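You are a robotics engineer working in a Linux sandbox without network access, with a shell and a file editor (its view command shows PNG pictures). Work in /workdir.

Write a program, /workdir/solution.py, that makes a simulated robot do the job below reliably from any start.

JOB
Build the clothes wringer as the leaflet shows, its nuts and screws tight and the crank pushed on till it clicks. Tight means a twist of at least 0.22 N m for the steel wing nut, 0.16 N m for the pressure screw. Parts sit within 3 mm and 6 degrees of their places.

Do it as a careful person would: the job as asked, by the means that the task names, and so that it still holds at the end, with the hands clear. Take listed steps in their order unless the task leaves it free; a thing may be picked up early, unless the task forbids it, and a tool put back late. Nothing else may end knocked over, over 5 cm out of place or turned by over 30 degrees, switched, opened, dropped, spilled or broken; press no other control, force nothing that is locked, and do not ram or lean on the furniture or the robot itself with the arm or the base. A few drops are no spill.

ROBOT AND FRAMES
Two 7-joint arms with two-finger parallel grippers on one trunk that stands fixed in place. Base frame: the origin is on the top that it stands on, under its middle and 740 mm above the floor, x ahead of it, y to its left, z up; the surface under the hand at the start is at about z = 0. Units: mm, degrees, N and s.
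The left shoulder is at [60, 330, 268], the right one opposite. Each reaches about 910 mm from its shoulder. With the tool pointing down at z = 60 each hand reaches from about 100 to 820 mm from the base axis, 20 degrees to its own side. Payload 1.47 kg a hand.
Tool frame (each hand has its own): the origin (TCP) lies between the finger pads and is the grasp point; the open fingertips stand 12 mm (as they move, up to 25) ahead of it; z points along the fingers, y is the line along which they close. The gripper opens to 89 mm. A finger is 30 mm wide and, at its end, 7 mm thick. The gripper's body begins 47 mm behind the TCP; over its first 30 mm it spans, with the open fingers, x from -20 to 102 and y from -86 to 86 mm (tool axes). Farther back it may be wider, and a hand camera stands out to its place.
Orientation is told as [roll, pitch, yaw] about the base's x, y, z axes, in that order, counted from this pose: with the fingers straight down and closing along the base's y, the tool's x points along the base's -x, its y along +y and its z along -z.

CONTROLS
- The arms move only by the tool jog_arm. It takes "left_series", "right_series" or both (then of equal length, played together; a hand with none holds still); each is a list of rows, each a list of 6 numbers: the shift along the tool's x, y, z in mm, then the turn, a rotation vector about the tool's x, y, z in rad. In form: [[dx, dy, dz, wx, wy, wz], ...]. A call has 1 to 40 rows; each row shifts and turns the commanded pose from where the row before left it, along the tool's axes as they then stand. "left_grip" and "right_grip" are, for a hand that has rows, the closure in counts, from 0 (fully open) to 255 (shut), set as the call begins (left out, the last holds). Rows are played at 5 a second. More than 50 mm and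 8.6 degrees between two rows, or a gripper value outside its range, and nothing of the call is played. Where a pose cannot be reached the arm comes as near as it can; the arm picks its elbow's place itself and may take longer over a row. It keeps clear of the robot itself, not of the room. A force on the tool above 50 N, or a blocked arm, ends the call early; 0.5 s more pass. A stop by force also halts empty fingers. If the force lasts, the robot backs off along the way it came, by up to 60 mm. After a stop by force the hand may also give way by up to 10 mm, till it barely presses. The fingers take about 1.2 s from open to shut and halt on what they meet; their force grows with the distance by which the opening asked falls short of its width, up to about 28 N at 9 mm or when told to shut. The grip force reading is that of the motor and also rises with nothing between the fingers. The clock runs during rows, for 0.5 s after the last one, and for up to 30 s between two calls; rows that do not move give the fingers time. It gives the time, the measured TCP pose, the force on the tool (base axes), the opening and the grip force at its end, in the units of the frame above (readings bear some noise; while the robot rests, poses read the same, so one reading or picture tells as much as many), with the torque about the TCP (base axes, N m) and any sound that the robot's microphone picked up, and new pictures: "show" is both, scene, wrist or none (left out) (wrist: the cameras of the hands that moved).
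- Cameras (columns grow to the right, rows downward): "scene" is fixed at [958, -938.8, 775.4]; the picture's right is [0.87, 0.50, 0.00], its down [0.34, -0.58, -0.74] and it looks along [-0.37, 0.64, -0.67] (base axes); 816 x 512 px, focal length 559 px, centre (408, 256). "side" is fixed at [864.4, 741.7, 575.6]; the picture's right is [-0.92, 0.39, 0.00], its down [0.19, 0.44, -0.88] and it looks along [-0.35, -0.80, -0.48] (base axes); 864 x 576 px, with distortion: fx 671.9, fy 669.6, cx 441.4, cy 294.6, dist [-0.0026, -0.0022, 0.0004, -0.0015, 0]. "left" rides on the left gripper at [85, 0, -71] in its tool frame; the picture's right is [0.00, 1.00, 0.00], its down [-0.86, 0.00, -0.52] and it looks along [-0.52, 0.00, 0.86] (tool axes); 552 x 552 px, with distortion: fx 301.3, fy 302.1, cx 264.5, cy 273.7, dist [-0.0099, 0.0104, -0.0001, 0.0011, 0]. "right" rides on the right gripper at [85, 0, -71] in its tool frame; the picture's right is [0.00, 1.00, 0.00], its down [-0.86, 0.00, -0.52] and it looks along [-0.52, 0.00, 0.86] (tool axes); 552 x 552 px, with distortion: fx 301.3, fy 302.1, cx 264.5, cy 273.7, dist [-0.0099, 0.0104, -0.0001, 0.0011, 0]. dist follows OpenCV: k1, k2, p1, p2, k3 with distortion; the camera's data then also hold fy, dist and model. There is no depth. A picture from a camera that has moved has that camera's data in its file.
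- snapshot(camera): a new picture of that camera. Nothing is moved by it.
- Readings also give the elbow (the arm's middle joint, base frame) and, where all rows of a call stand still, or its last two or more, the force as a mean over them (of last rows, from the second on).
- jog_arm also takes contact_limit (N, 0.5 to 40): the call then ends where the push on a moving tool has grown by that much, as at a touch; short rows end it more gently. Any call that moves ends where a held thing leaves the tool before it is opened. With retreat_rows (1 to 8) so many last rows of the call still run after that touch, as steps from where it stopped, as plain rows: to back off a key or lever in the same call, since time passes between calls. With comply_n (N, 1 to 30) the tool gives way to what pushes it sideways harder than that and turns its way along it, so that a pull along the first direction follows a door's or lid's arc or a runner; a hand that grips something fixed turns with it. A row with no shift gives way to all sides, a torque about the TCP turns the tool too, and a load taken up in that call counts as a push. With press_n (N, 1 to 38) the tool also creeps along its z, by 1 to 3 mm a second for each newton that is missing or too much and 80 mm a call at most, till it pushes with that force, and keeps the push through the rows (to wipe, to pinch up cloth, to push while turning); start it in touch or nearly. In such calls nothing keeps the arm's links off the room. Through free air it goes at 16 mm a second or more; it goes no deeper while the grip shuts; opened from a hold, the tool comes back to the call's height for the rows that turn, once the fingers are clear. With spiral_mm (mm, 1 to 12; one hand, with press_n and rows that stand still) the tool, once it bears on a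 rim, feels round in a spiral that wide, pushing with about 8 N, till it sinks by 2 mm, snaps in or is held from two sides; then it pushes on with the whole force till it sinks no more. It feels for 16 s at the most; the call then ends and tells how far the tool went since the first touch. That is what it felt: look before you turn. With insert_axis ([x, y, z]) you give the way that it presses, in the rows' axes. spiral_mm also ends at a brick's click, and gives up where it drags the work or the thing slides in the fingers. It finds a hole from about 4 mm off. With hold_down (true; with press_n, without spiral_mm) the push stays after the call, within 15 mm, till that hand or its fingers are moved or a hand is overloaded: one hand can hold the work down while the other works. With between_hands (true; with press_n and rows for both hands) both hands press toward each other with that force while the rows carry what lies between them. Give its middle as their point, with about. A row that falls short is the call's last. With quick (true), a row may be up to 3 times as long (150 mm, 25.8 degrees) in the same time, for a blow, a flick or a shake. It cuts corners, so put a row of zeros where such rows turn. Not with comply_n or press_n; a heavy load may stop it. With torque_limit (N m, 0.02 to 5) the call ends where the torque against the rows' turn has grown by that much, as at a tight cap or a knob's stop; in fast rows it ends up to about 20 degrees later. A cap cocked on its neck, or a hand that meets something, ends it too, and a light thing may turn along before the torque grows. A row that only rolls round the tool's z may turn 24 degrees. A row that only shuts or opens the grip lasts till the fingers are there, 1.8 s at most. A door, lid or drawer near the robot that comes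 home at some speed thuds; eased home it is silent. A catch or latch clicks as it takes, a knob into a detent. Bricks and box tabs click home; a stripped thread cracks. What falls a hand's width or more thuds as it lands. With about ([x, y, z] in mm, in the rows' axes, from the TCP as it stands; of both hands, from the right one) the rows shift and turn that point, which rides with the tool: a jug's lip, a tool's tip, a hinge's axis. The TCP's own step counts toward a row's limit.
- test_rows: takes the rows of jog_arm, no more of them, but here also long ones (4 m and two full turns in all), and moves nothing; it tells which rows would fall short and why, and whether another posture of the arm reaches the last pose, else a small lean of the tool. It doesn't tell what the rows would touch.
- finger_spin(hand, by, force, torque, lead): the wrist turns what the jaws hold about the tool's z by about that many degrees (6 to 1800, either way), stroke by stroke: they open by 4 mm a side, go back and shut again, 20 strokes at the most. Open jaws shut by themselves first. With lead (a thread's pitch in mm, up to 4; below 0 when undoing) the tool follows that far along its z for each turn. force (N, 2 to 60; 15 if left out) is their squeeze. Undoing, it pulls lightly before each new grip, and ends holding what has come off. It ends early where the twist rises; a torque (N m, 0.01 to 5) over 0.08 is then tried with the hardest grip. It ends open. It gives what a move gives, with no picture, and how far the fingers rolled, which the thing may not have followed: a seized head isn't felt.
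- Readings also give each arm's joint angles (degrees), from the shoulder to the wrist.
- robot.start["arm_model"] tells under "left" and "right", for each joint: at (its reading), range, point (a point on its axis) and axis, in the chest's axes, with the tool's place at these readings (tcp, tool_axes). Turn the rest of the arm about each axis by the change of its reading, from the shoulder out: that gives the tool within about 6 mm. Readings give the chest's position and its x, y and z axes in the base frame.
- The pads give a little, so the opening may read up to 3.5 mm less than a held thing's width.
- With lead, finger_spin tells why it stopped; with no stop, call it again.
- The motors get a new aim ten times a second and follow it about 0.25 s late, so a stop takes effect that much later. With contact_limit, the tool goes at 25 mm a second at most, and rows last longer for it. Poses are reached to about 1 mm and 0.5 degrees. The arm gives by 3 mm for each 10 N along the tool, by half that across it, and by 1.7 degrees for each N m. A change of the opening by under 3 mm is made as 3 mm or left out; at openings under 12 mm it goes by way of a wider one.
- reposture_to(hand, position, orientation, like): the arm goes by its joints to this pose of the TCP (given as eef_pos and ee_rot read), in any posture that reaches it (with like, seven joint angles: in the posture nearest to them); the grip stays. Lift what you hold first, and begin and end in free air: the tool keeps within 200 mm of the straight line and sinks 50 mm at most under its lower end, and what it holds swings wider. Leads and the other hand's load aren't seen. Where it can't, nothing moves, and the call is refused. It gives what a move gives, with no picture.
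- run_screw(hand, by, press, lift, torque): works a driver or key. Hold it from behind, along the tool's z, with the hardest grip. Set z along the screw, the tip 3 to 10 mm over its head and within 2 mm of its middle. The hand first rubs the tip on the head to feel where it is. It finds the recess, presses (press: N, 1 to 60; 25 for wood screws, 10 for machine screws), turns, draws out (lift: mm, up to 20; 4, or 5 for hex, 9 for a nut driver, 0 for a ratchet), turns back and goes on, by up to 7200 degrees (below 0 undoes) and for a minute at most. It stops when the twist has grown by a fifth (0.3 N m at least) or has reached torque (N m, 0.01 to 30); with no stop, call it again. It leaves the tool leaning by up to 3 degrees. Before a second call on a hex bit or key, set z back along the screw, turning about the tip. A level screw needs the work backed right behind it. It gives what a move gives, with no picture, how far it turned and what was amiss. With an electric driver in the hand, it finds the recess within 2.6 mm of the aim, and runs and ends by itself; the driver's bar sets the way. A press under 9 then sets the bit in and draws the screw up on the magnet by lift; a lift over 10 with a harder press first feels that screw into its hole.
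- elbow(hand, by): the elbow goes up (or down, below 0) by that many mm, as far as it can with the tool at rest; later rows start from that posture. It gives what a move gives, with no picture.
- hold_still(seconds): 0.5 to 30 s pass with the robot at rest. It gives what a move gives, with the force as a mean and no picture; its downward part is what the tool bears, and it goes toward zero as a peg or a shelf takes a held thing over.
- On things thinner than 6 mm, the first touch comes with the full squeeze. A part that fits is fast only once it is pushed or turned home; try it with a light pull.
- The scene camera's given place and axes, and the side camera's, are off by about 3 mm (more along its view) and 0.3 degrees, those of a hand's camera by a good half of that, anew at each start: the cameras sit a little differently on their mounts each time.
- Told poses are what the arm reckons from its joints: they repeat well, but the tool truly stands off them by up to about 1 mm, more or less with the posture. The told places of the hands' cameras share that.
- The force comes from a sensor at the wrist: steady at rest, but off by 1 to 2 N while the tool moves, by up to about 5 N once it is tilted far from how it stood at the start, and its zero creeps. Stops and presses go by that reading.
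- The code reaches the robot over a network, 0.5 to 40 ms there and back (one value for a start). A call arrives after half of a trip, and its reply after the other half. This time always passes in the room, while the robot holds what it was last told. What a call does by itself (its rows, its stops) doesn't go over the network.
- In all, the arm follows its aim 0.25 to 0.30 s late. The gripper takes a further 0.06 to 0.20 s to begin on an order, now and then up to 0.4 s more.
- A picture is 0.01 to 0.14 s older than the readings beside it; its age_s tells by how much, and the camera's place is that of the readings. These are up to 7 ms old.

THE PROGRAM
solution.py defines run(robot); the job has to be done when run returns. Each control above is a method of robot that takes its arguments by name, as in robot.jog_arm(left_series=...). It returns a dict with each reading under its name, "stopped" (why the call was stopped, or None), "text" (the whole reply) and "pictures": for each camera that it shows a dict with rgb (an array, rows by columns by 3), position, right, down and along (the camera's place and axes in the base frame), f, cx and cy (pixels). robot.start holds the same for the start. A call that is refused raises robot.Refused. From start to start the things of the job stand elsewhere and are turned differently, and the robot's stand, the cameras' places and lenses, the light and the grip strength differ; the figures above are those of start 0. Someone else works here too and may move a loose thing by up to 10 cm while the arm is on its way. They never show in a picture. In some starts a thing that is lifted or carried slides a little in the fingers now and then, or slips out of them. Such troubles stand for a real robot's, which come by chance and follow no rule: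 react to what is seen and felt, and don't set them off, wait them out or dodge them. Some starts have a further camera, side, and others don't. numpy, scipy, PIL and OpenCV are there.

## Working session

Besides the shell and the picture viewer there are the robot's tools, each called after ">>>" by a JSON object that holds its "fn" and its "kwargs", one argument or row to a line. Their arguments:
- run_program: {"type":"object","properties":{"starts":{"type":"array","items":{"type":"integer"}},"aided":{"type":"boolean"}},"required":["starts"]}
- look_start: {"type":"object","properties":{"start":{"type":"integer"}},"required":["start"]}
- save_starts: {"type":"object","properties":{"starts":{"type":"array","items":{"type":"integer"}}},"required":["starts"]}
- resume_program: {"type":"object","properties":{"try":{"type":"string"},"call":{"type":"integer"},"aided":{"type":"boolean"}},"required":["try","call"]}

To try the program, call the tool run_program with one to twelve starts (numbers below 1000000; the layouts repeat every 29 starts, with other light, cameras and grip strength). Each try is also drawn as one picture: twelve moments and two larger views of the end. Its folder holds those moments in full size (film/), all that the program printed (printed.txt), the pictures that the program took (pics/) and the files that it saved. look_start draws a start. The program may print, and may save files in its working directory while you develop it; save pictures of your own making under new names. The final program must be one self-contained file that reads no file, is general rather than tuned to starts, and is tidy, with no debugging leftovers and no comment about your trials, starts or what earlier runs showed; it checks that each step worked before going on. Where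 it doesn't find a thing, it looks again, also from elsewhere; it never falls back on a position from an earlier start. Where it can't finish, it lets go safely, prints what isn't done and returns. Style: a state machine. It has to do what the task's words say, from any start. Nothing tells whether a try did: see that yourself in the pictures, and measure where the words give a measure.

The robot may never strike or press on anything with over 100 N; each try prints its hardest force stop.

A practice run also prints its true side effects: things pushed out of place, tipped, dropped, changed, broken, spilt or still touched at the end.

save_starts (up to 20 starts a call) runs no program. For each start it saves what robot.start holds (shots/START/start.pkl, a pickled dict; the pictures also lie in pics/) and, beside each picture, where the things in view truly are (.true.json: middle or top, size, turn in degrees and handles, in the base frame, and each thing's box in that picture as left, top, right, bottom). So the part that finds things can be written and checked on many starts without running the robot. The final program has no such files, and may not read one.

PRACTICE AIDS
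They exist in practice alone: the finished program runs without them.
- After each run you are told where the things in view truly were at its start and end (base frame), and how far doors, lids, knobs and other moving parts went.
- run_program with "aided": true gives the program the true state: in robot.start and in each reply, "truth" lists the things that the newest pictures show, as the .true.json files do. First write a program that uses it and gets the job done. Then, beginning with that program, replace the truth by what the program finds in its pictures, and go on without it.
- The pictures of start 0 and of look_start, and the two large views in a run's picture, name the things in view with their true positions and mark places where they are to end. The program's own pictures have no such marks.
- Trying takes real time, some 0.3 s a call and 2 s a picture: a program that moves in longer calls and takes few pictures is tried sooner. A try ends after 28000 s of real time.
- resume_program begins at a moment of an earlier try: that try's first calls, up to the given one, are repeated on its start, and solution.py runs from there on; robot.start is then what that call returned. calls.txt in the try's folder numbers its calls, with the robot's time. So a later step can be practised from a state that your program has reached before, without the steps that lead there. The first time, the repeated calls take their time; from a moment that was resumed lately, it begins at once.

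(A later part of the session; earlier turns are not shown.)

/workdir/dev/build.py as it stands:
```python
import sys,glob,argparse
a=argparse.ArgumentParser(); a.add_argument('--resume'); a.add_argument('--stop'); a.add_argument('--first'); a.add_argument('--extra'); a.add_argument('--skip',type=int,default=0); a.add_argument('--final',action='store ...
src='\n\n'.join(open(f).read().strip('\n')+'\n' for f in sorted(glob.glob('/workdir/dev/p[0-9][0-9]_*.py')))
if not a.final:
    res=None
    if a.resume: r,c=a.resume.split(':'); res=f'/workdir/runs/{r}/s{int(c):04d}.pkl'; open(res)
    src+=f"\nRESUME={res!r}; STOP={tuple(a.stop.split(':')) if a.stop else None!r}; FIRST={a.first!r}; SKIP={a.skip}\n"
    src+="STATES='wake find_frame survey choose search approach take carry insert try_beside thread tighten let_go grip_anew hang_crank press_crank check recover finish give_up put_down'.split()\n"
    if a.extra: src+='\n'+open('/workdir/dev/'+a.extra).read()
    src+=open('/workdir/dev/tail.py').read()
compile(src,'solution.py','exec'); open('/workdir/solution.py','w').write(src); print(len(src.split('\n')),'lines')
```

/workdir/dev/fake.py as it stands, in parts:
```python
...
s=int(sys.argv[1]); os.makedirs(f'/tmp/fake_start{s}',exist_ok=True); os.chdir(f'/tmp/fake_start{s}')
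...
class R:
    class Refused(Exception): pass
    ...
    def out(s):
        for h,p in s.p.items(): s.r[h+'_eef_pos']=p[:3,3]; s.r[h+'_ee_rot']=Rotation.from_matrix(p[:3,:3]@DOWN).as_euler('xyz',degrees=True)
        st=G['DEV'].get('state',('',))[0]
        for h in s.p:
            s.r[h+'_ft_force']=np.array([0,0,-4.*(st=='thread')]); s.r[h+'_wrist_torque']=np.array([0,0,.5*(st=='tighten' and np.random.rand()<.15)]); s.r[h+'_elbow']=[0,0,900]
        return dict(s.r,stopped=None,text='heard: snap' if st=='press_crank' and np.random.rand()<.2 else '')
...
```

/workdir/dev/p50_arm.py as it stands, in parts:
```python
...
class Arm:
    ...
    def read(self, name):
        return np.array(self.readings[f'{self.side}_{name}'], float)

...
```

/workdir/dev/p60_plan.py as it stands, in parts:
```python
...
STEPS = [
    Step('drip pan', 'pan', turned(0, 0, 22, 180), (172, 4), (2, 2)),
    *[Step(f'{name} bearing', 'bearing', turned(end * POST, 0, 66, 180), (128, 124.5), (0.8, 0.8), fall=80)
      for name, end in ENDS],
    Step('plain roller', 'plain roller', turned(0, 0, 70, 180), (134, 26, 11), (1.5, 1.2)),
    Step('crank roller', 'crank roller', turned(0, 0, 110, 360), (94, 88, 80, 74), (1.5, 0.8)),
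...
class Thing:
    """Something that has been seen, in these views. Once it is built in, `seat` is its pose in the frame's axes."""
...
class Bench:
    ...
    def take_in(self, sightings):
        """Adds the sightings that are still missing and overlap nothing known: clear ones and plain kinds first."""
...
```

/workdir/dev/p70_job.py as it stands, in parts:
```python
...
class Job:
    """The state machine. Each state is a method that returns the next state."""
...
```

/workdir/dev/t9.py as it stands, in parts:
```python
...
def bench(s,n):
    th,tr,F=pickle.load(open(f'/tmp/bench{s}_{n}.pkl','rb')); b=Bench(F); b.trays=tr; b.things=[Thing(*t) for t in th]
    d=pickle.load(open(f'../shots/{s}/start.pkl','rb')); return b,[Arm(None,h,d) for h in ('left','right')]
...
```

```bash
cd /workdir/runs; ls | sed 's/_.*//' | uniq -c | tr '\n' ' '; ls | tail -13 | tr '\n' ' '; cat /workdir/dev/fake.py | head -150
```

```text
      1 003       1 004       1 005       1 006       1 007       1 008      12 009       1 010      12 011      12 012       1 013       1 014       1 015      12 016 015_start26 016_start0 016_start1 016_start14 016_start2 016_start23 016_start26 016_start3 016_start4 016_start5 016_start7 016_start8 016_start9 """kinematic dry run with saved pictures only for exceptions in the code"""
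import sys,os,pickle,numpy as np
s=int(sys.argv[1]); os.makedirs(f'/tmp/fake_start{s}',exist_ok=True); os.chdir(f'/tmp/fake_start{s}')
G={'__name__':'sol'}; exec(compile(open('/workdir/solution.py').read(),'solution.py','exec'),G); globals().update({k:v for k,v in G.items() if not k.startswith('__')})
d=pickle.load(open(f'/workdir/shots/{s}/start.pkl','rb'))
class R:
    class Refused(Exception): pass
    start=d
    def __init__(s): s.r={k:v for k,v in d.items() if k!='pictures'}; s.p={h:Arm(None,h,d).pose for h in('left','right')}; s.r['t']=0
    def out(s):
        for h,p in s.p.items(): s.r[h+'_eef_pos']=p[:3,3]; s.r[h+'_ee_rot']=Rotation.from_matrix(p[:3,:3]@DOWN).as_euler('xyz',degrees=True)
        st=G['DEV'].get('state',('',))[0]
        for h in s.p:
            s.r[h+'_ft_force']=np.array([0,0,-4.*(st=='thread')]); s.r[h+'_wrist_torque']=np.array([0,0,.5*(st=='tighten' and np.random.rand()<.15)]); s.r[h+'_elbow']=[0,0,900]
        return dict(s.r,stopped=None,text='heard: snap' if st=='press_crank' and np.random.rand()<.2 else '')
    def jog_arm(s,**k):
        for h in s.p:
            for r in k.get(h+'_series',[]):
                a=np.degrees(np.linalg.norm(r[3:])); assert np.linalg.norm(r[:3])<=50 and (a<=8.6 or a<=24 and np.linalg.norm(r[:5])<1e-4),r
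                s.p[h]=s.p[h]@twist(np.array(r)); s.r['t']+=.2
            if h+'_grip' in k:
                w=np.interp(-k[h+'_grip'],[-255,-245,-230,-210,-180,-150,-120,-90,-60,-30,0],(0,3.2,7.6,16,26,36.8,46.8,58,68,78.8,88.8))
                s.r[h+'_grip_width']=(w if G['DEV']['state'][0]!='take' else 0) or (JOB[0].plan.grip.width if G['DEV']['state'][0]!='press_crank' else 0)
        s.r['t']+=.5; return s.out()
    def elbow(s,**k): return s.out()
    def reposture_to(s,hand,position,orientation,like): s.p[hand]=pose(position,Rotation.from_euler('xyz',orientation,degrees=True).as_matrix()@DOWN); return s.out()
    def snapshot(s,camera):
        c=s.p[camera]@CAMERA; return dict(pictures={camera:dict(d['pictures'][camera],position=c[:3,3],right=c[:3,0],down=c[:3,1],along=c[:3,2])})
JOB=[]
def ff(self):
    JOB.append(self); S=pickle.load(open(f'/workdir/runs/009_start{s}/shots.pkl','rb')); t=[t for t in S[0]['truth0'] if t['name']=='wringer frame'][0]
    F=flat(*t['centre'][:2],0,t['yaw']%180); b=self.bench=Bench(); b.set_frame(F); self.frame_known=True; sg=[]
    for i,c in ((2,(520,F[1,3]+330)),(3,(520,F[1,3]-330)),(4,(630,F[1,3]))):
        v=View(S[i]['pic'],88,np.eye(4),np.eye(4)); v.no=0; b.add_tray(v,{2:1,3:-1,4:0}[i],c); sg+=b.sightings(v,b.missing(),c,200)
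    b.take_in(sg); G['track']=lambda v,sh,g,*a:(g,1.); G['refine']=lambda v,sh,w,*a:w; G['likeness']=lambda *a:1.
    return self.choose
G['Job'].find_frame=ff; G['Way'].holds_fast=lambda s:True; G['Bench'].settle=lambda s,t:None
G['run'](R())
```

```bash
cd /workdir/dev; cat > x2.py <<'EOF'
import os
START = int(os.getcwd().split('start')[-1].split('_')[0]) if 'start' in os.getcwd() else 0
CR = 'bearing roller board crank'
SUB = {26: CR, 6: 'bearing roller crank', 4: CR, 8: 'bearing roller saddle spring', 10: 'beam nut', 15: 'beam screw', 2: 'beam nut',
       22: 'board', 14: 'board', 5: 'board', 23: 'board', 0: 'board', 9: 'board', 3: 'board', 1: 'board'}
T_MAX = 700
def EXTRA(job):
    job.todo = [s for s in STEPS if s.kind.split()[-1] in SUB.get(START, 'board').split()]
_choose = Job.choose
def _ch(s):
    if s.todo and s.todo[0].kind == 'board' and not any(t.kind == 'bar' and t.seat is not None for t in s.bench.things):
        have = [t.kind for t in s.bench.things if t.seat is not None]
        s.bench.things += [Thing(t.kind, s.bench.frame @ t.goals[0], t.goals[0]) for t in STEPS if t.kind in ('crank roller', 'bar', 'beam') and t.kind not in have]
    return _choose(s)
Job.choose = _ch
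EOF
python build.py; for s in 1 5 6 7 10 14; do (timeout 500 python fake.py $s 2>&1 | tail -3 ) & if (( s==5 || s==7 )); then wait; fi; done; wait
```

```text
2118 lines
END ('finish', None) calls 566 t 1053.3000000000814 real 27
END ('finish', None) calls 578 t 1073.7000000000849 real 28
END ('finish', None) calls 553 t 1020.2000000000751 real 30
END ('finish', None) calls 565 t 1044.70000000008 real 31
END ('finish', None) calls 491 t 886.0000000000516 real 27
END ('finish', None) calls 508 t 912.2000000000565 real 33
```

```bash
cd /workdir/dev; python - <<'EOF'
s=open('fake.py').read()
s=s.replace("        s.r['t']+=.5; return s.out()\n    def elbow","""        s.r['t']+=.5; o=s.out(); u=np.random.rand()/P
        if u<.3: o['stopped']='the arm was blocked'
        elif u<.6:
            o['stopped']='the held thing left the tool'
            for h in s.p:
                if h+'_series' in k: s.r[h+'_grip_width']=o[h+'_grip_width']=0.
        elif u<2 and 'contact_limit' in k: o['stopped']="the force changed by as much as was asked; on the row's line"
        elif u<2.1 and u>2: raise s.Refused('no')
        return o
    def elbow""")
s=s.replace("s=int(sys.argv[1]);","s=int(sys.argv[1]); P=float((sys.argv+[1e-9])[2]); np.random.seed(int((sys.argv+[0,0])[3]));")
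s=s.replace("G['Way'].holds_fast=lambda s:True;","G['Way'].holds_fast=lambda s:np.random.rand()>10*P;")
s=s.replace("    b.take_in(sg);","""    b.take_in(sg); orig=[(t.kind,t.pose) for t in b.things]
    def sight(view,kinds,*a): return [(1.,Thing(k,p,views=(view,))) for k,p in orig if k in kinds]
    b.sightings=sight
   """)
s=s.replace("(g,1.)","(g,1. if np.random.rand()>3*P else .1)")
open('fake.py','w').write(s)
EOF
python build.py; for seed in 1 2 3 4 5 6; do for s in 1 5; do (timeout 250 python fake.py $s 0.0$seed $seed 2>&1 | tail -3; grep -A12 Traceback /tmp/fake_start$s/log.txt | tail -8; grep -c Setback /tmp/fake_start$s/log.txt; grep -o "\] [a-z_]*:" /tmp/fake_start$s/log.txt | sort | uniq -c | tr -d '\n]' | tr -s ' '; echo ) & done; wait; done
```

```text
2118 lines
END ('choose', 'drip pan') calls 4 t 3.2000000000000006 real 13
    ~~~~~~~^^
  File "solution.py", line 1510, in run
    state = state()
  File "solution.py", line 2077, in g
    pickle.dump(dict(_plain(_dump(s)), state=name), open('s%04d.pkl' % DEV['calls'], 'wb'))
    ~~~~~~~~~~~^^^^^^^^^^^^^^^^^^^^^^^^^^^^^^^^^^^^^^^^^^^^^^^^^^^^^^^^^^^^^^^^^^^^^^^^^^^^
AttributeError: Can't get local object 'ff.<locals>.sight'
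END ('choose', 'drip pan') calls 4 t 3.2000000000000006 real 13
0
 1 wake:
END ('choose', 'drip pan') calls 4 t 3.2000000000000006 real 13
    ~~~~~~~^^
  File "solution.py", line 1510, in run
    state = state()
  File "solution.py", line 2077, in g
    pickle.dump(dict(_plain(_dump(s)), state=name), open('s%04d.pkl' % DEV['calls'], 'wb'))
    ~~~~~~~~~~~^^^^^^^^^^^^^^^^^^^^^^^^^^^^^^^^^^^^^^^^^^^^^^^^^^^^^^^^^^^^^^^^^^^^^^^^^^^^
AttributeError: Can't get local object 'ff.<locals>.sight'
END ('choose', 'drip pan') calls 4 t 3.2000000000000006 real 13
0
 1 wake:
END ('choose', 'drip pan') calls 4 t 3.2000000000000006 real 13
    ~~~~~~~^^
  File "solution.py", line 1510, in run
    state = state()
  File "solution.py", line 2077, in g
    pickle.dump(dict(_plain(_dump(s)), state=name), open('s%04d.pkl' % DEV['calls'], 'wb'))
    ~~~~~~~~~~~^^^^^^^^^^^^^^^^^^^^^^^^^^^^^^^^^^^^^^^^^^^^^^^^^^^^^^^^^^^^^^^^^^^^^^^^^^^^
AttributeError: Can't get local object 'ff.<locals>.sight'
END ('choose', 'drip pan') calls 4 t 3.2000000000000006 real 13
0
 1 wake:
END ('choose', 'drip pan') calls 4 t 3.2000000000000006 real 13
    ~~~~~~~^^
  File "solution.py", line 1510, in run
    state = state()
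  File "solution.py", line 2077, in g
    pickle.dump(dict(_plain(_dump(s)), state=name), open('s%04d.pkl' % DEV['calls'], 'wb'))
    ~~~~~~~~~~~^^^^^^^^^^^^^^^^^^^^^^^^^^^^^^^^^^^^^^^^^^^^^^^^^^^^^^^^^^^^^^^^^^^^^^^^^^^^
AttributeError: Can't get local object 'ff.<locals>.sight'
END ('choose', 'drip pan') calls 4 t 3.2000000000000006 real 13
0
 1 wake:
END ('choose', 'drip pan') calls 4 t 3.2000000000000006 real 13
    ~~~~~~~^^
  File "solution.py", line 1510, in run
    state = state()
  File "solution.py", line 2077, in g
    pickle.dump(dict(_plain(_dump(s)), state=name), open('s%04d.pkl' % DEV['calls'], 'wb'))
    ~~~~~~~~~~~^^^^^^^^^^^^^^^^^^^^^^^^^^^^^^^^^^^^^^^^^^^^^^^^^^^^^^^^^^^^^^^^^^^^^^^^^^^^
AttributeError: Can't get local object 'ff.<locals>.sight'
END ('choose', 'drip pan') calls 4 t 3.2000000000000006 real 13
0
 1 wake:
END ('choose', 'drip pan') calls 4 t 3.2000000000000006 real 14
    ~~~~~~~^^
  File "solution.py", line 1510, in run
    state = state()
  File "solution.py", line 2077, in g
    pickle.dump(dict(_plain(_dump(s)), state=name), open('s%04d.pkl' % DEV['calls'], 'wb'))
    ~~~~~~~~~~~^^^^^^^^^^^^^^^^^^^^^^^^^^^^^^^^^^^^^^^^^^^^^^^^^^^^^^^^^^^^^^^^^^^^^^^^^^^^
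AttributeError: Can't get local object 'ff.<locals>.sight'
END ('choose', 'drip pan') calls 4 t 3.2000000000000006 real 14
0
 1 wake:
END ('choose', 'drip pan') calls 4 t 3.2000000000000006 real 13
    ~~~~~~~^^
  File "solution.py", line 1510, in run
    state = state()
  File "solution.py", line 2077, in g
    pickle.dump(dict(_plain(_dump(s)), state=name), open('s%04d.pkl' % DEV['calls'], 'wb'))
    ~~~~~~~~~~~^^^^^^^^^^^^^^^^^^^^^^^^^^^^^^^^^^^^^^^^^^^^^^^^^^^^^^^^^^^^^^^^^^^^^^^^^^^^
AttributeError: Can't get local object 'ff.<locals>.sight'
END ('choose', 'drip pan') calls 4 t 3.2000000000000006 real 13
0
 1 wake:
END ('choose', 'drip pan') calls 4 t 3.2000000000000006 real 13
    ~~~~~~~^^
  File "solution.py", line 1510, in run
    state = state()
  File "solution.py", line 2077, in g
    pickle.dump(dict(_plain(_dump(s)), state=name), open('s%04d.pkl' % DEV['calls'], 'wb'))
    ~~~~~~~~~~~^^^^^^^^^^^^^^^^^^^^^^^^^^^^^^^^^^^^^^^^^^^^^^^^^^^^^^^^^^^^^^^^^^^^^^^^^^^^
AttributeError: Can't get local object 'ff.<locals>.sight'
END ('choose', 'drip pan') calls 4 t 3.2000000000000006 real 13
0
 1 wake:
END ('choose', 'drip pan') calls 4 t 3.2000000000000006 real 12
    ~~~~~~~^^
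  File "solution.py", line 1510, in run
    state = state()
  File "solution.py", line 2077, in g
    pickle.dump(dict(_plain(_dump(s)), state=name), open('s%04d.pkl' % DEV['calls'], 'wb'))
    ~~~~~~~~~~~^^^^^^^^^^^^^^^^^^^^^^^^^^^^^^^^^^^^^^^^^^^^^^^^^^^^^^^^^^^^^^^^^^^^^^^^^^^^
AttributeError: Can't get local object 'ff.<locals>.sight'
END ('choose', 'drip pan') calls 4 t 3.2000000000000006 real 12
0
 1 wake:
END ('choose', 'drip pan') calls 4 t 3.2000000000000006 real 13
    ~~~~~~~^^
  File "solution.py", line 1510, in run
    state = state()
  File "solution.py", line 2077, in g
    pickle.dump(dict(_plain(_dump(s)), state=name), open('s%04d.pkl' % DEV['calls'], 'wb'))
    ~~~~~~~~~~~^^^^^^^^^^^^^^^^^^^^^^^^^^^^^^^^^^^^^^^^^^^^^^^^^^^^^^^^^^^^^^^^^^^^^^^^^^^^
AttributeError: Can't get local object 'ff.<locals>.sight'
END ('choose', 'drip pan') calls 4 t 3.2000000000000006 real 13
0
 1 wake:
END ('choose', 'drip pan') calls 4 t 3.2000000000000006 real 12
    ~~~~~~~^^
  File "solution.py", line 1510, in run
    state = state()
  File "solution.py", line 2077, in g
    pickle.dump(dict(_plain(_dump(s)), state=name), open('s%04d.pkl' % DEV['calls'], 'wb'))
    ~~~~~~~~~~~^^^^^^^^^^^^^^^^^^^^^^^^^^^^^^^^^^^^^^^^^^^^^^^^^^^^^^^^^^^^^^^^^^^^^^^^^^^^
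AttributeError: Can't get local object 'ff.<locals>.sight'
END ('choose', 'drip pan') calls 4 t 3.2000000000000006 real 12
0
 1 wake:
END ('choose', 'drip pan') calls 4 t 3.2000000000000006 real 12
    ~~~~~~~^^
  File "solution.py", line 1510, in run
    state = state()
  File "solution.py", line 2077, in g
    pickle.dump(dict(_plain(_dump(s)), state=name), open('s%04d.pkl' % DEV['calls'], 'wb'))
    ~~~~~~~~~~~^^^^^^^^^^^^^^^^^^^^^^^^^^^^^^^^^^^^^^^^^^^^^^^^^^^^^^^^^^^^^^^^^^^^^^^^^^^^
AttributeError: Can't get local object 'ff.<locals>.sight'
END ('choose', 'drip pan') calls 4 t 3.2000000000000006 real 12
0
 1 wake:
```

```bash
cd /workdir/dev; sed -i "s/def sight(view,kinds/def sight(_,view,kinds/; s/    b.sightings=sight/    G['Bench'].sightings=sight/" fake.py; cat > fz.sh <<'EOF'
for seed in $*; do for s in 1 5; do (o=$(timeout 280 python fake.py $s 0.0${seed:0:1} $seed 2>&1 | tail -1; grep -A32 Traceback /tmp/fake_start$s/log.txt | tail -6; grep -c Setback /tmp/fake_start$s/log.txt; grep -o "\] [a-z_]*:" /tmp/fake_start$s/log.txt | sort | uniq -c | tr -d '\n]' | tr -s ' '); echo "$o" ) & done; wait; done
EOF
bash fz.sh 1 2 3 5 8
```

```text
END ('finish', None) calls 505 t 888.3000000000516 real 27
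3
 21 approach: 20 carry: 19 check: 22 choose: 1 finish: 19 insert: 19 let_go: 1 press_crank: 3 recover: 2 search: 20 take: 4 thread: 4 tighten: 1 wake:
END ('finish', None) calls 477 t 818.7000000000394 real 27
5
 21 approach: 19 carry: 19 check: 22 choose: 1 finish: 18 insert: 18 let_go: 1 press_crank: 5 recover: 3 search: 18 take: 4 thread: 4 tighten: 1 wake:
END ('finish', None) calls 497 t 866.4000000000477 real 26
4
 19 approach: 20 carry: 20 check: 20 choose: 1 finish: 19 insert: 18 let_go: 1 press_crank: 4 recover: 19 take: 4 thread: 4 tighten: 1 wake:
END ('finish', None) calls 544 t 970.1000000000669 real 30
6
 19 approach: 19 carry: 19 check: 20 choose: 1 finish: 2 grip_anew: 20 insert: 16 let_go: 1 press_crank: 6 recover: 1 search: 18 take: 6 thread: 5 tighten: 2 try_beside: 1 wake:
END ('finish', None) calls 552 t 969.9000000000666 real 29
10
 20 approach: 21 carry: 21 check: 21 choose: 1 finish: 19 insert: 18 let_go: 1 press_crank: 10 recover: 2 search: 20 take: 4 thread: 4 tighten: 1 try_beside: 1 wake:
END ('finish', None) calls 544 t 951.3000000000629 real 32
11
 21 approach: 21 carry: 22 check: 22 choose: 1 finish: 1 grip_anew: 18 insert: 18 let_go: 1 press_crank: 11 recover: 2 search: 19 take: 4 thread: 5 tighten: 1 wake:
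END ('finish', 'right wing nut') calls 501 t 819.5000000000375 real 28
23
 17 approach: 25 carry: 11 check: 17 choose: 1 finish: 4 grip_anew: 17 insert: 11 let_go: 22 recover: 4 search: 15 take: 3 thread: 3 tighten: 2 try_beside: 1 wake:
END ('finish', None) calls 669 t 1194.3000000001064 real 30
19
 25 approach: 26 carry: 19 check: 26 choose: 1 finish: 3 grip_anew: 25 insert: 17 let_go: 1 press_crank: 19 recover: 6 search: 21 take: 7 thread: 7 tighten: 3 try_beside: 1 wake:
END ('finish', 'right pressure screw') calls 682 t 1169.1000000001006 real 33
42
 21 approach: 29 carry: 19 check: 23 choose: 1 finish: 6 grip_anew: 22 insert: 9 let_go: 42 recover: 9 search: 19 take: 9 thread: 6 tighten: 4 try_beside: 1 wake:
END ('finish', 'right pressure screw') calls 681 t 1162.9000000000997 real 34
41
 21 approach: 29 carry: 18 check: 23 choose: 1 finish: 6 grip_anew: 22 insert: 9 let_go: 41 recover: 9 search: 19 take: 10 thread: 6 tighten: 4 try_beside: 1 wake:
```

```bash
cd /workdir/dev; python build.py --extra x2.py
```

```text
2134 lines
```

>>> {"fn": "run_program", "kwargs": {
  "starts": [26,4,6,8,10,15,22,14,5,23,0,9],
  "aided": true
}}

```text
start 26: the program ran to its end; ended at 68 s after 26 calls; force stops 0; side effects: none; picture: runs/017_start26/film.png
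truly, at the start (base frame, mm): wringer frame middle [472.0, -199.0, 104.0], turned 88.0 degrees; drip pan middle [542.0, 16.0, 14.0], turned -176.0 degrees; plain roller middle [535.0, -424.0, 24.0], turned 85.0 degrees; crank roller middle [529.0, -496.0, 24.0], turned 85.0 degrees; brass bearing middle [622.0, -576.0, 14.0], turned -2.0 degrees; saddle block middle [466.0, -550.0, 18.0], turned -31.0 degrees; coil spring middle [600.0, -208.0, 16.0], turned 90.0 degrees; feed board middle [480.0, -643.0, 22.0], turned 169.0 degrees; brass bearing middle [563.0, -568.0, 14.0], turned 85.0 degrees; saddle block middle [409.0, -555.0, 18.0], turned 85.0 degrees; coil spring middle [660.0, -208.0, 16.0], turned 90.0 degrees; feed board middle [529.0, 226.0, 20.0], turned -176.0 degrees; pressure bar middle [538.0, 84.0, 20.0], turned -176.0 degrees; top beam middle [534.0, 153.0, 22.0], turned -176.0 degrees; steel wing nut middle [660.0, -320.0, 14.0], turned 90.0 degrees; pressure screw middle [602.0, -320.0, 29.0], turned 90.0 degrees
truly, at the end (base frame, mm): wringer frame middle [472.0, -199.0, 104.0], turned 88.0 degrees; drip pan middle [542.0, 16.0, 14.0], turned -176.0 degrees; plain roller middle [535.0, -424.0, 24.0], turned 85.0 degrees; crank roller middle [529.0, -496.0, 24.0], turned 85.0 degrees; brass bearing middle [622.0, -576.0, 14.0], turned -2.0 degrees; saddle block middle [466.0, -550.0, 18.0], turned -31.0 degrees; coil spring middle [600.0, -208.0, 16.0], turned 90.0 degrees; feed board middle [480.0, -643.0, 22.0], turned 169.0 degrees; brass bearing middle [563.0, -568.0, 14.0], turned 85.0 degrees; saddle block middle [409.0, -555.0, 18.0], turned 85.0 degrees; coil spring middle [660.0, -208.0, 16.0], turned 90.0 degrees; feed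 board middle [529.0, 226.0, 20.0], turned -176.0 degrees; pressure bar middle [538.0, 84.0, 20.0], turned -176.0 degrees; top beam middle [534.0, 153.0, 22.0], turned -176.0 degrees; steel wing nut middle [660.0, -320.0, 14.0], turned 90.0 degrees; pressure screw middle [602.0, -320.0, 29.0], turned 90.0 degrees
END ('survey', 'right bearing') calls 26 t 67.6 real 287

start 4: the program ran to its end; ended at 67 s after 27 calls; force stops 0; side effects: none; picture: runs/017_start4/film.png
truly, at the start (base frame, mm): wringer frame middle [466.0, -228.0, 104.0], turned 91.0 degrees; drip pan middle [523.0, 7.0, 14.0], turned 177.0 degrees; plain roller middle [518.0, -434.0, 24.0], turned 94.0 degrees; crank roller middle [523.0, -506.0, 24.0], turned 94.0 degrees; brass bearing middle [660.0, -559.0, 14.0], turned -118.0 degrees; saddle block middle [488.0, -577.0, 18.0], turned 94.0 degrees; coil spring middle [600.0, -208.0, 16.0], turned 90.0 degrees; feed board middle [533.0, -639.0, 20.0], turned -176.0 degrees; brass bearing middle [568.0, -572.0, 14.0], turned 94.0 degrees; saddle block middle [414.0, -583.0, 18.0], turned 94.0 degrees; coil spring middle [660.0, -208.0, 16.0], turned 90.0 degrees; feed board middle [533.0, 217.0, 20.0], turned 177.0 degrees; pressure bar middle [526.0, 76.0, 20.0], turned 177.0 degrees; top beam middle [529.0, 145.0, 22.0], turned 177.0 degrees; steel wing nut middle [660.0, -320.0, 14.0], turned 90.0 degrees; pressure screw middle [602.0, -320.0, 29.0], turned 90.0 degrees
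truly, at the end (base frame, mm): wringer frame middle [466.0, -228.0, 104.0], turned 91.0 degrees; drip pan middle [523.0, 7.0, 14.0], turned 177.0 degrees; plain roller middle [518.0, -434.0, 24.0], turned 94.0 degrees; crank roller middle [523.0, -506.0, 24.0], turned 94.0 degrees; brass bearing middle [660.0, -559.0, 14.0], turned -118.0 degrees; saddle block middle [488.0, -577.0, 18.0], turned 94.0 degrees; coil spring middle [600.0, -208.0, 16.0], turned 90.0 degrees; feed board middle [533.0, -639.0, 20.0], turned -176.0 degrees; brass bearing middle [568.0, -572.0, 14.0], turned 94.0 degrees; saddle block middle [414.0, -583.0, 18.0], turned 94.0 degrees; coil spring middle [660.0, -208.0, 16.0], turned 90.0 degrees; feed board middle [533.0, 217.0, 20.0], turned 177.0 degrees; pressure bar middle [526.0, 76.0, 20.0], turned 177.0 degrees; top beam middle [529.0, 145.0, 22.0], turned 177.0 degrees; steel wing nut middle [660.0, -320.0, 14.0], turned 90.0 degrees; pressure screw middle [602.0, -320.0, 29.0], turned 90.0 degrees
END ('survey', 'right bearing') calls 27 t 66.9 real 303

start 6: the program ran to its end; ended at 66 s after 27 calls; force stops 0; side effects: none; picture: runs/017_start6/film.png
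truly, at the start (base frame, mm): wringer frame middle [450.0, -214.0, 104.0], turned 81.0 degrees; drip pan middle [551.0, 12.0, 14.0], turned -176.0 degrees; plain roller middle [516.0, -434.0, 24.0], turned 93.0 degrees; crank roller middle [519.0, -506.0, 24.0], turned 93.0 degrees; brass bearing middle [638.0, -569.0, 14.0], turned 93.0 degrees; saddle block middle [483.0, -576.0, 18.0], turned 93.0 degrees; coil spring middle [612.0, -206.0, 16.0], turned 86.0 degrees; feed board middle [526.0, -639.0, 20.0], turned -177.0 degrees; brass bearing middle [563.0, -572.0, 14.0], turned 93.0 degrees; saddle block middle [408.0, -580.0, 18.0], turned 93.0 degrees; coil spring middle [672.0, -210.0, 16.0], turned 86.0 degrees; feed board middle [484.0, 245.0, 22.0], turned 168.0 degrees; pressure bar middle [546.0, 81.0, 20.0], turned -176.0 degrees; top beam middle [542.0, 150.0, 22.0], turned -176.0 degrees; steel wing nut middle [664.0, -322.0, 14.0], turned 86.0 degrees; pressure screw middle [606.0, -318.0, 29.0], turned 86.0 degrees
truly, at the end (base frame, mm): wringer frame middle [450.0, -214.0, 104.0], turned 81.0 degrees; drip pan middle [551.0, 12.0, 14.0], turned -176.0 degrees; plain roller middle [516.0, -434.0, 24.0], turned 93.0 degrees; crank roller middle [519.0, -506.0, 24.0], turned 93.0 degrees; brass bearing middle [638.0, -569.0, 14.0], turned 93.0 degrees; saddle block middle [483.0, -576.0, 18.0], turned 93.0 degrees; coil spring middle [612.0, -206.0, 16.0], turned 86.0 degrees; feed board middle [526.0, -639.0, 20.0], turned -177.0 degrees; brass bearing middle [563.0, -572.0, 14.0], turned 93.0 degrees; saddle block middle [408.0, -580.0, 18.0], turned 93.0 degrees; coil spring middle [672.0, -210.0, 16.0], turned 86.0 degrees; feed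 board middle [484.0, 245.0, 22.0], turned 168.0 degrees; pressure bar middle [546.0, 81.0, 20.0], turned -176.0 degrees; top beam middle [542.0, 150.0, 22.0], turned -176.0 degrees; steel wing nut middle [664.0, -322.0, 14.0], turned 86.0 degrees; pressure screw middle [606.0, -318.0, 29.0], turned 86.0 degrees
END ('survey', 'right bearing') calls 27 t 66.2 real 287

start 8: the program ran to its end; ended at 67 s after 26 calls; force stops 0; side effects: none; picture: runs/017_start8/film.png
truly, at the start (base frame, mm): wringer frame middle [441.0, -11.0, 104.0], turned 87.0 degrees; drip pan middle [520.0, 204.0, 14.0], turned -179.0 degrees; plain roller middle [530.0, -228.0, 24.0], turned 95.0 degrees; crank roller middle [536.0, -300.0, 24.0], turned 95.0 degrees; brass bearing middle [656.0, -359.0, 14.0], turned 95.0 degrees; saddle block middle [501.0, -372.0, 18.0], turned 95.0 degrees; coil spring middle [607.0, -10.0, 16.0], turned 91.0 degrees; feed board middle [512.0, -464.0, 22.0], turned -14.0 degrees; brass bearing middle [581.0, -365.0, 14.0], turned 95.0 degrees; saddle block middle [427.0, -378.0, 18.0], turned 95.0 degrees; coil spring middle [667.0, -9.0, 16.0], turned 91.0 degrees; feed board middle [516.0, 415.0, 20.0], turned -179.0 degrees; pressure bar middle [519.0, 273.0, 20.0], turned -179.0 degrees; top beam middle [517.0, 342.0, 22.0], turned -179.0 degrees; steel wing nut middle [669.0, -121.0, 14.0], turned 91.0 degrees; pressure screw middle [611.0, -122.0, 29.0], turned 91.0 degrees
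truly, at the end (base frame, mm): wringer frame middle [441.0, -11.0, 104.0], turned 87.0 degrees; drip pan middle [520.0, 204.0, 14.0], turned -179.0 degrees; plain roller middle [530.0, -228.0, 24.0], turned 95.0 degrees; crank roller middle [536.0, -300.0, 24.0], turned 95.0 degrees; brass bearing middle [656.0, -359.0, 14.0], turned 95.0 degrees; saddle block middle [501.0, -372.0, 18.0], turned 95.0 degrees; coil spring middle [607.0, -10.0, 16.0], turned 91.0 degrees; feed board middle [512.0, -464.0, 22.0], turned -14.0 degrees; brass bearing middle [581.0, -365.0, 14.0], turned 95.0 degrees; saddle block middle [427.0, -378.0, 18.0], turned 95.0 degrees; coil spring middle [667.0, -9.0, 16.0], turned 91.0 degrees; feed board middle [516.0, 415.0, 20.0], turned -179.0 degrees; pressure bar middle [519.0, 273.0, 20.0], turned -179.0 degrees; top beam middle [517.0, 342.0, 22.0], turned -179.0 degrees; steel wing nut middle [669.0, -121.0, 14.0], turned 91.0 degrees; pressure screw middle [611.0, -122.0, 29.0], turned 91.0 degrees
END ('survey', 'right bearing') calls 26 t 67.1 real 288

start 10: the program ran to its end; ended at 67 s after 27 calls; force stops 0; side effects: none; picture: runs/017_start10/film.png
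truly, at the start (base frame, mm): wringer frame middle [444.0, -209.0, 104.0], turned 88.0 degrees; drip pan middle [516.0, 6.0, 14.0], turned -179.0 degrees; plain roller middle [536.0, -433.0, 24.0], turned 86.0 degrees; crank roller middle [531.0, -505.0, 24.0], turned 86.0 degrees; brass bearing middle [645.0, -622.0, 14.0], turned 154.0 degrees; saddle block middle [484.0, -596.0, 18.0], turned 81.0 degrees; coil spring middle [600.0, -208.0, 16.0], turned 90.0 degrees; feed board middle [466.0, -663.0, 22.0], turned 176.0 degrees; brass bearing middle [567.0, -576.0, 14.0], turned 86.0 degrees; saddle block middle [412.0, -566.0, 18.0], turned 86.0 degrees; coil spring middle [660.0, -208.0, 16.0], turned 90.0 degrees; feed board middle [512.0, 217.0, 20.0], turned -179.0 degrees; pressure bar middle [514.0, 75.0, 20.0], turned -179.0 degrees; top beam middle [513.0, 144.0, 22.0], turned -179.0 degrees; steel wing nut middle [660.0, -320.0, 14.0], turned 90.0 degrees; pressure screw middle [602.0, -320.0, 29.0], turned 90.0 degrees
truly, at the end (base frame, mm): wringer frame middle [444.0, -209.0, 104.0], turned 88.0 degrees; drip pan middle [516.0, 6.0, 14.0], turned -179.0 degrees; plain roller middle [536.0, -433.0, 24.0], turned 86.0 degrees; crank roller middle [531.0, -505.0, 24.0], turned 86.0 degrees; brass bearing middle [645.0, -622.0, 14.0], turned 154.0 degrees; saddle block middle [484.0, -596.0, 18.0], turned 81.0 degrees; coil spring middle [600.0, -208.0, 16.0], turned 90.0 degrees; feed board middle [466.0, -663.0, 22.0], turned 176.0 degrees; brass bearing middle [567.0, -576.0, 14.0], turned 86.0 degrees; saddle block middle [412.0, -566.0, 18.0], turned 86.0 degrees; coil spring middle [660.0, -208.0, 16.0], turned 90.0 degrees; feed board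 middle [512.0, 217.0, 20.0], turned -179.0 degrees; pressure bar middle [514.0, 75.0, 20.0], turned -179.0 degrees; top beam middle [513.0, 144.0, 22.0], turned -179.0 degrees; steel wing nut middle [660.0, -320.0, 14.0], turned 90.0 degrees; pressure screw middle [602.0, -320.0, 29.0], turned 90.0 degrees
END ('survey', 'top beam') calls 27 t 66.9 real 281

start 15: the program ran to its end; ended at 66 s after 27 calls; force stops 0; side effects: none; picture: runs/017_start15/film.png
truly, at the start (base frame, mm): wringer frame middle [458.0, -202.0, 104.0], turned -82.0 degrees; drip pan middle [525.0, 4.0, 14.0], turned 180.0 degrees; plain roller middle [490.0, -444.0, 24.0], turned 100.0 degrees; crank roller middle [502.0, -515.0, 24.0], turned 100.0 degrees; brass bearing middle [627.0, -564.0, 14.0], turned 100.0 degrees; saddle block middle [474.0, -589.0, 18.0], turned 100.0 degrees; coil spring middle [610.0, -204.0, 16.0], turned 90.0 degrees; feed board middle [524.0, -647.0, 20.0], turned -170.0 degrees; brass bearing middle [553.0, -576.0, 14.0], turned 100.0 degrees; saddle block middle [400.0, -602.0, 18.0], turned 100.0 degrees; coil spring middle [670.0, -205.0, 16.0], turned 90.0 degrees; feed board middle [480.0, 226.0, 22.0], turned 0.0 degrees; pressure bar middle [525.0, 73.0, 20.0], turned 180.0 degrees; top beam middle [525.0, 142.0, 22.0], turned 180.0 degrees; steel wing nut middle [670.0, -317.0, 14.0], turned 90.0 degrees; pressure screw middle [612.0, -317.0, 29.0], turned 90.0 degrees
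truly, at the end (base frame, mm): wringer frame middle [458.0, -202.0, 104.0], turned -82.0 degrees; drip pan middle [525.0, 4.0, 14.0], turned 180.0 degrees; plain roller middle [490.0, -444.0, 24.0], turned 100.0 degrees; crank roller middle [502.0, -515.0, 24.0], turned 100.0 degrees; brass bearing middle [627.0, -564.0, 14.0], turned 100.0 degrees; saddle block middle [474.0, -589.0, 18.0], turned 100.0 degrees; coil spring middle [610.0, -204.0, 16.0], turned 90.0 degrees; feed board middle [524.0, -647.0, 20.0], turned -170.0 degrees; brass bearing middle [553.0, -576.0, 14.0], turned 100.0 degrees; saddle block middle [400.0, -602.0, 18.0], turned 100.0 degrees; coil spring middle [670.0, -205.0, 16.0], turned 90.0 degrees; feed board middle [480.0, 226.0, 22.0], turned 0.0 degrees; pressure bar middle [525.0, 73.0, 20.0], turned 180.0 degrees; top beam middle [525.0, 142.0, 22.0], turned 180.0 degrees; steel wing nut middle [670.0, -317.0, 14.0], turned 90.0 degrees; pressure screw middle [612.0, -317.0, 29.0], turned 90.0 degrees
END ('survey', 'top beam') calls 27 t 66.0 real 287

start 22: the program ran to its end; ended at 66 s after 26 calls; force stops 0; side effects: none; picture: runs/017_start22/film.png
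truly, at the start (base frame, mm): wringer frame middle [454.0, -201.0, 104.0], turned 83.0 degrees; drip pan middle [525.0, 4.0, 14.0], turned -180.0 degrees; plain roller middle [528.0, -415.0, 24.0], turned 89.0 degrees; crank roller middle [528.0, -487.0, 24.0], turned 89.0 degrees; brass bearing middle [642.0, -557.0, 14.0], turned 89.0 degrees; saddle block middle [487.0, -556.0, 18.0], turned 89.0 degrees; coil spring middle [599.0, -203.0, 16.0], turned 90.0 degrees; feed board middle [526.0, -621.0, 20.0], turned 179.0 degrees; brass bearing middle [578.0, -544.0, 14.0], turned -69.0 degrees; saddle block middle [412.0, -555.0, 18.0], turned 89.0 degrees; coil spring middle [659.0, -203.0, 16.0], turned 90.0 degrees; feed board middle [573.0, 233.0, 22.0], turned 175.0 degrees; pressure bar middle [525.0, 73.0, 20.0], turned 180.0 degrees; top beam middle [525.0, 142.0, 22.0], turned 180.0 degrees; steel wing nut middle [659.0, -315.0, 14.0], turned 90.0 degrees; pressure screw middle [601.0, -315.0, 29.0], turned 90.0 degrees
truly, at the end (base frame, mm): wringer frame middle [454.0, -201.0, 104.0], turned 83.0 degrees; drip pan middle [525.0, 4.0, 14.0], turned -180.0 degrees; plain roller middle [528.0, -415.0, 24.0], turned 89.0 degrees; crank roller middle [528.0, -487.0, 24.0], turned 89.0 degrees; brass bearing middle [642.0, -557.0, 14.0], turned 89.0 degrees; saddle block middle [487.0, -556.0, 18.0], turned 89.0 degrees; coil spring middle [599.0, -203.0, 16.0], turned 90.0 degrees; feed board middle [526.0, -621.0, 20.0], turned 179.0 degrees; brass bearing middle [578.0, -544.0, 14.0], turned -69.0 degrees; saddle block middle [412.0, -555.0, 18.0], turned 89.0 degrees; coil spring middle [659.0, -203.0, 16.0], turned 90.0 degrees; feed board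 middle [573.0, 233.0, 22.0], turned 175.0 degrees; pressure bar middle [525.0, 73.0, 20.0], turned 180.0 degrees; top beam middle [525.0, 142.0, 22.0], turned 180.0 degrees; steel wing nut middle [659.0, -315.0, 14.0], turned 90.0 degrees; pressure screw middle [601.0, -315.0, 29.0], turned 90.0 degrees
END ('survey', 'near feed board') calls 26 t 66.0 real 284

start 14: the program ran to its end; ended at 64 s after 26 calls; force stops 0; side effects: none; picture: runs/017_start14/film.png
truly, at the start (base frame, mm): wringer frame middle [467.0, -199.0, 104.0], turned 92.0 degrees; drip pan middle [525.0, 4.0, 14.0], turned 180.0 degrees; plain roller middle [525.0, -426.0, 24.0], turned 90.0 degrees; crank roller middle [525.0, -497.0, 24.0], turned 90.0 degrees; brass bearing middle [640.0, -565.0, 14.0], turned 90.0 degrees; saddle block middle [485.0, -565.0, 18.0], turned 90.0 degrees; coil spring middle [613.0, -202.0, 16.0], turned 93.0 degrees; feed board middle [548.0, -655.0, 22.0], turned 164.0 degrees; brass bearing middle [543.0, -556.0, 14.0], turned 57.0 degrees; saddle block middle [410.0, -565.0, 18.0], turned 90.0 degrees; coil spring middle [673.0, -199.0, 16.0], turned 93.0 degrees; feed board middle [470.0, 250.0, 20.0], turned -8.0 degrees; pressure bar middle [525.0, 73.0, 20.0], turned 180.0 degrees; top beam middle [468.0, 133.0, 21.0], turned -178.0 degrees; steel wing nut middle [679.0, -311.0, 14.0], turned 93.0 degrees; pressure screw middle [621.0, -314.0, 29.0], turned 93.0 degrees
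truly, at the end (base frame, mm): wringer frame middle [467.0, -199.0, 104.0], turned 92.0 degrees; drip pan middle [525.0, 4.0, 14.0], turned 180.0 degrees; plain roller middle [525.0, -426.0, 24.0], turned 90.0 degrees; crank roller middle [525.0, -497.0, 24.0], turned 90.0 degrees; brass bearing middle [640.0, -565.0, 14.0], turned 90.0 degrees; saddle block middle [485.0, -565.0, 18.0], turned 90.0 degrees; coil spring middle [613.0, -202.0, 16.0], turned 93.0 degrees; feed board middle [548.0, -655.0, 22.0], turned 164.0 degrees; brass bearing middle [543.0, -556.0, 14.0], turned 57.0 degrees; saddle block middle [410.0, -565.0, 18.0], turned 90.0 degrees; coil spring middle [673.0, -199.0, 16.0], turned 93.0 degrees; feed board middle [470.0, 250.0, 20.0], turned -8.0 degrees; pressure bar middle [525.0, 73.0, 20.0], turned 180.0 degrees; top beam middle [468.0, 133.0, 21.0], turned -178.0 degrees; steel wing nut middle [679.0, -311.0, 14.0], turned 93.0 degrees; pressure screw middle [621.0, -314.0, 29.0], turned 93.0 degrees
END ('survey', 'near feed board') calls 26 t 64.2 real 274

start 5: the program ran to its end; ended at 66 s after 26 calls; force stops 0; side effects: none; picture: runs/017_start5/film.png
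truly, at the start (base frame, mm): wringer frame middle [450.0, -200.0, 104.0], turned 88.0 degrees; drip pan middle [521.0, 3.0, 14.0], turned -178.0 degrees; plain roller middle [539.0, -425.0, 24.0], turned 86.0 degrees; crank roller middle [535.0, -495.0, 24.0], turned 86.0 degrees; brass bearing middle [645.0, -571.0, 14.0], turned 86.0 degrees; saddle block middle [642.0, -636.0, 18.0], turned 159.0 degrees; coil spring middle [600.0, -208.0, 16.0], turned 90.0 degrees; feed board middle [466.0, -658.0, 22.0], turned -9.0 degrees; brass bearing middle [554.0, -588.0, 14.0], turned -80.0 degrees; saddle block middle [416.0, -557.0, 18.0], turned 86.0 degrees; coil spring middle [660.0, -208.0, 16.0], turned 90.0 degrees; feed board middle [540.0, 251.0, 21.0], turned 17.0 degrees; pressure bar middle [518.0, 72.0, 20.0], turned -178.0 degrees; top beam middle [516.0, 141.0, 22.0], turned -178.0 degrees; steel wing nut middle [660.0, -320.0, 14.0], turned 90.0 degrees; pressure screw middle [602.0, -320.0, 29.0], turned 90.0 degrees
truly, at the end (base frame, mm): wringer frame middle [450.0, -200.0, 104.0], turned 88.0 degrees; drip pan middle [521.0, 3.0, 14.0], turned -178.0 degrees; plain roller middle [539.0, -425.0, 24.0], turned 86.0 degrees; crank roller middle [535.0, -495.0, 24.0], turned 86.0 degrees; brass bearing middle [645.0, -571.0, 14.0], turned 86.0 degrees; saddle block middle [642.0, -636.0, 18.0], turned 159.0 degrees; coil spring middle [600.0, -208.0, 16.0], turned 90.0 degrees; feed board middle [466.0, -658.0, 22.0], turned -9.0 degrees; brass bearing middle [554.0, -588.0, 14.0], turned -80.0 degrees; saddle block middle [416.0, -557.0, 18.0], turned 86.0 degrees; coil spring middle [660.0, -208.0, 16.0], turned 90.0 degrees; feed board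 middle [540.0, 251.0, 21.0], turned 17.0 degrees; pressure bar middle [518.0, 72.0, 20.0], turned -178.0 degrees; top beam middle [516.0, 141.0, 22.0], turned -178.0 degrees; steel wing nut middle [660.0, -320.0, 14.0], turned 90.0 degrees; pressure screw middle [602.0, -320.0, 29.0], turned 90.0 degrees
END ('survey', 'near feed board') calls 26 t 66.4 real 290

start 23: the program ran to its end; ended at 65 s after 26 calls; force stops 0; side effects: none; picture: runs/017_start23/film.png
truly, at the start (base frame, mm): wringer frame middle [441.0, -157.0, 104.0], turned -91.0 degrees; drip pan middle [537.0, 40.0, 14.0], turned -180.0 degrees; plain roller middle [523.0, -379.0, 24.0], turned 86.0 degrees; crank roller middle [518.0, -451.0, 24.0], turned 86.0 degrees; brass bearing middle [628.0, -527.0, 14.0], turned 86.0 degrees; saddle block middle [473.0, -516.0, 18.0], turned 86.0 degrees; coil spring middle [611.0, -159.0, 16.0], turned 89.0 degrees; feed board middle [509.0, -584.0, 20.0], turned 176.0 degrees; brass bearing middle [538.0, -519.0, 14.0], turned -89.0 degrees; saddle block middle [399.0, -511.0, 18.0], turned 86.0 degrees; coil spring middle [671.0, -160.0, 16.0], turned 89.0 degrees; feed board middle [537.0, 251.0, 20.0], turned -180.0 degrees; pressure bar middle [537.0, 109.0, 20.0], turned -180.0 degrees; top beam middle [485.0, 176.0, 20.0], turned 2.0 degrees; steel wing nut middle [669.0, -272.0, 14.0], turned 89.0 degrees; pressure screw middle [611.0, -271.0, 29.0], turned 89.0 degrees
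truly, at the end (base frame, mm): wringer frame middle [441.0, -157.0, 104.0], turned -91.0 degrees; drip pan middle [537.0, 40.0, 14.0], turned -180.0 degrees; plain roller middle [523.0, -379.0, 24.0], turned 86.0 degrees; crank roller middle [518.0, -451.0, 24.0], turned 86.0 degrees; brass bearing middle [628.0, -527.0, 14.0], turned 86.0 degrees; saddle block middle [473.0, -516.0, 18.0], turned 86.0 degrees; coil spring middle [611.0, -159.0, 16.0], turned 89.0 degrees; feed board middle [509.0, -584.0, 20.0], turned 176.0 degrees; brass bearing middle [538.0, -519.0, 14.0], turned -89.0 degrees; saddle block middle [399.0, -511.0, 18.0], turned 86.0 degrees; coil spring middle [671.0, -160.0, 16.0], turned 89.0 degrees; feed board middle [537.0, 251.0, 20.0], turned -180.0 degrees; pressure bar middle [537.0, 109.0, 20.0], turned -180.0 degrees; top beam middle [485.0, 176.0, 20.0], turned 2.0 degrees; steel wing nut middle [669.0, -272.0, 14.0], turned 89.0 degrees; pressure screw middle [611.0, -271.0, 29.0], turned 89.0 degrees
END ('survey', 'near feed board') calls 26 t 64.6 real 278

start 0: the program ran to its end; ended at 66 s after 26 calls; force stops 0; side effects: none; picture: runs/017_start0/film.png
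truly, at the start (base frame, mm): wringer frame middle [462.0, -173.0, 104.0], turned 94.0 degrees; drip pan middle [535.0, 45.0, 14.0], turned -178.0 degrees; plain roller middle [525.0, -376.0, 24.0], turned 90.0 degrees; crank roller middle [525.0, -448.0, 24.0], turned 90.0 degrees; brass bearing middle [640.0, -515.0, 14.0], turned 90.0 degrees; saddle block middle [508.0, -512.0, 18.0], turned -130.0 degrees; coil spring middle [605.0, -167.0, 16.0], turned 88.0 degrees; feed board middle [553.0, -598.0, 21.0], turned 12.0 degrees; brass bearing middle [565.0, -515.0, 14.0], turned 90.0 degrees; saddle block middle [387.0, -511.0, 18.0], turned 114.0 degrees; coil spring middle [665.0, -169.0, 16.0], turned 88.0 degrees; feed board middle [569.0, 269.0, 22.0], turned 178.0 degrees; pressure bar middle [532.0, 114.0, 20.0], turned -178.0 degrees; top beam middle [530.0, 183.0, 22.0], turned -178.0 degrees; steel wing nut middle [661.0, -281.0, 14.0], turned 88.0 degrees; pressure screw middle [603.0, -279.0, 29.0], turned 88.0 degrees
truly, at the end (base frame, mm): wringer frame middle [462.0, -173.0, 104.0], turned 94.0 degrees; drip pan middle [535.0, 45.0, 14.0], turned -178.0 degrees; plain roller middle [525.0, -376.0, 24.0], turned 90.0 degrees; crank roller middle [525.0, -448.0, 24.0], turned 90.0 degrees; brass bearing middle [640.0, -515.0, 14.0], turned 90.0 degrees; saddle block middle [508.0, -512.0, 18.0], turned -130.0 degrees; coil spring middle [605.0, -167.0, 16.0], turned 88.0 degrees; feed board middle [553.0, -598.0, 21.0], turned 12.0 degrees; brass bearing middle [565.0, -515.0, 14.0], turned 90.0 degrees; saddle block middle [387.0, -511.0, 18.0], turned 114.0 degrees; coil spring middle [665.0, -169.0, 16.0], turned 88.0 degrees; feed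 board middle [569.0, 269.0, 22.0], turned 178.0 degrees; pressure bar middle [532.0, 114.0, 20.0], turned -178.0 degrees; top beam middle [530.0, 183.0, 22.0], turned -178.0 degrees; steel wing nut middle [661.0, -281.0, 14.0], turned 88.0 degrees; pressure screw middle [603.0, -279.0, 29.0], turned 88.0 degrees
END ('survey', 'near feed board') calls 26 t 66.2 real 283

start 9: the program ran to its end; ended at 67 s after 27 calls; force stops 0; side effects: none; picture: runs/017_start9/film.png
truly, at the start (base frame, mm): wringer frame middle [444.0, -219.0, 104.0], turned 90.0 degrees; drip pan middle [535.0, -3.0, 14.0], turned 180.0 degrees; plain roller middle [536.0, -416.0, 24.0], turned 91.0 degrees; crank roller middle [536.0, -488.0, 24.0], turned 91.0 degrees; brass bearing middle [652.0, -555.0, 14.0], turned 91.0 degrees; saddle block middle [497.0, -557.0, 18.0], turned 91.0 degrees; coil spring middle [600.0, -208.0, 16.0], turned 90.0 degrees; feed board middle [538.0, -621.0, 20.0], turned -179.0 degrees; brass bearing middle [577.0, -556.0, 14.0], turned 91.0 degrees; saddle block middle [422.0, -557.0, 18.0], turned 91.0 degrees; coil spring middle [660.0, -208.0, 16.0], turned 90.0 degrees; feed board middle [536.0, 208.0, 20.0], turned 180.0 degrees; pressure bar middle [535.0, 66.0, 20.0], turned 180.0 degrees; top beam middle [536.0, 135.0, 22.0], turned 180.0 degrees; steel wing nut middle [660.0, -320.0, 14.0], turned 90.0 degrees; pressure screw middle [602.0, -320.0, 29.0], turned 90.0 degrees
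truly, at the end (base frame, mm): wringer frame middle [444.0, -219.0, 104.0], turned 90.0 degrees; drip pan middle [535.0, -3.0, 14.0], turned 180.0 degrees; plain roller middle [536.0, -416.0, 24.0], turned 91.0 degrees; crank roller middle [536.0, -488.0, 24.0], turned 91.0 degrees; brass bearing middle [652.0, -555.0, 14.0], turned 91.0 degrees; saddle block middle [497.0, -557.0, 18.0], turned 91.0 degrees; coil spring middle [600.0, -208.0, 16.0], turned 90.0 degrees; feed board middle [538.0, -621.0, 20.0], turned -179.0 degrees; brass bearing middle [577.0, -556.0, 14.0], turned 91.0 degrees; saddle block middle [422.0, -557.0, 18.0], turned 91.0 degrees; coil spring middle [660.0, -208.0, 16.0], turned 90.0 degrees; feed board middle [536.0, 208.0, 20.0], turned 180.0 degrees; pressure bar middle [535.0, 66.0, 20.0], turned 180.0 degrees; top beam middle [536.0, 135.0, 22.0], turned 180.0 degrees; steel wing nut middle [660.0, -320.0, 14.0], turned 90.0 degrees; pressure screw middle [602.0, -320.0, 29.0], turned 90.0 degrees
END ('survey', 'near feed board') calls 27 t 66.8 real 299
```

```bash
cd /workdir/runs; tail -22 017_start9/log.txt | cut -c1-200
```

```text
Traceback (most recent call last):
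  File "solution.py", line 2128, in _run
    job.run()
    ~~~~~~~^^
  File "solution.py", line 1510, in run
    state = state()
  File "solution.py", line 2098, in g
    out = f(s)
  File "solution.py", line 1599, in survey
    bench.take_in(sightings)
    ~~~~~~~~~~~~~^^^^^^^^^^^
  File "solution.py", line 2028, in _take_in
    before = list(s.things); _ti(s, sightings)
                             ~~~^^^^^^^^^^^^^^
  File "solution.py", line 1189, in take_in
    self.settle(thing)
    ~~~~~~~~~~~^^^^^^^
  File "solution.py", line 1172, in settle
    thing.pose = refine(thing.views, shape, level, level, doubt, self.solids(thing), (4, 3, 2.5, 2))
                 ~~~~~~^^^^^^^^^^^^^^^^^^^^^^^^^^^^^^^^^^^^^^^^^^^^^^^^^^^^^^^^^^^^^^^^^^^^^^^^^^^^^
TypeError: refine() takes from 5 to 6 positional arguments but 7 were given
END ('survey', 'near feed board') calls 27 t 66.8 real 299
```

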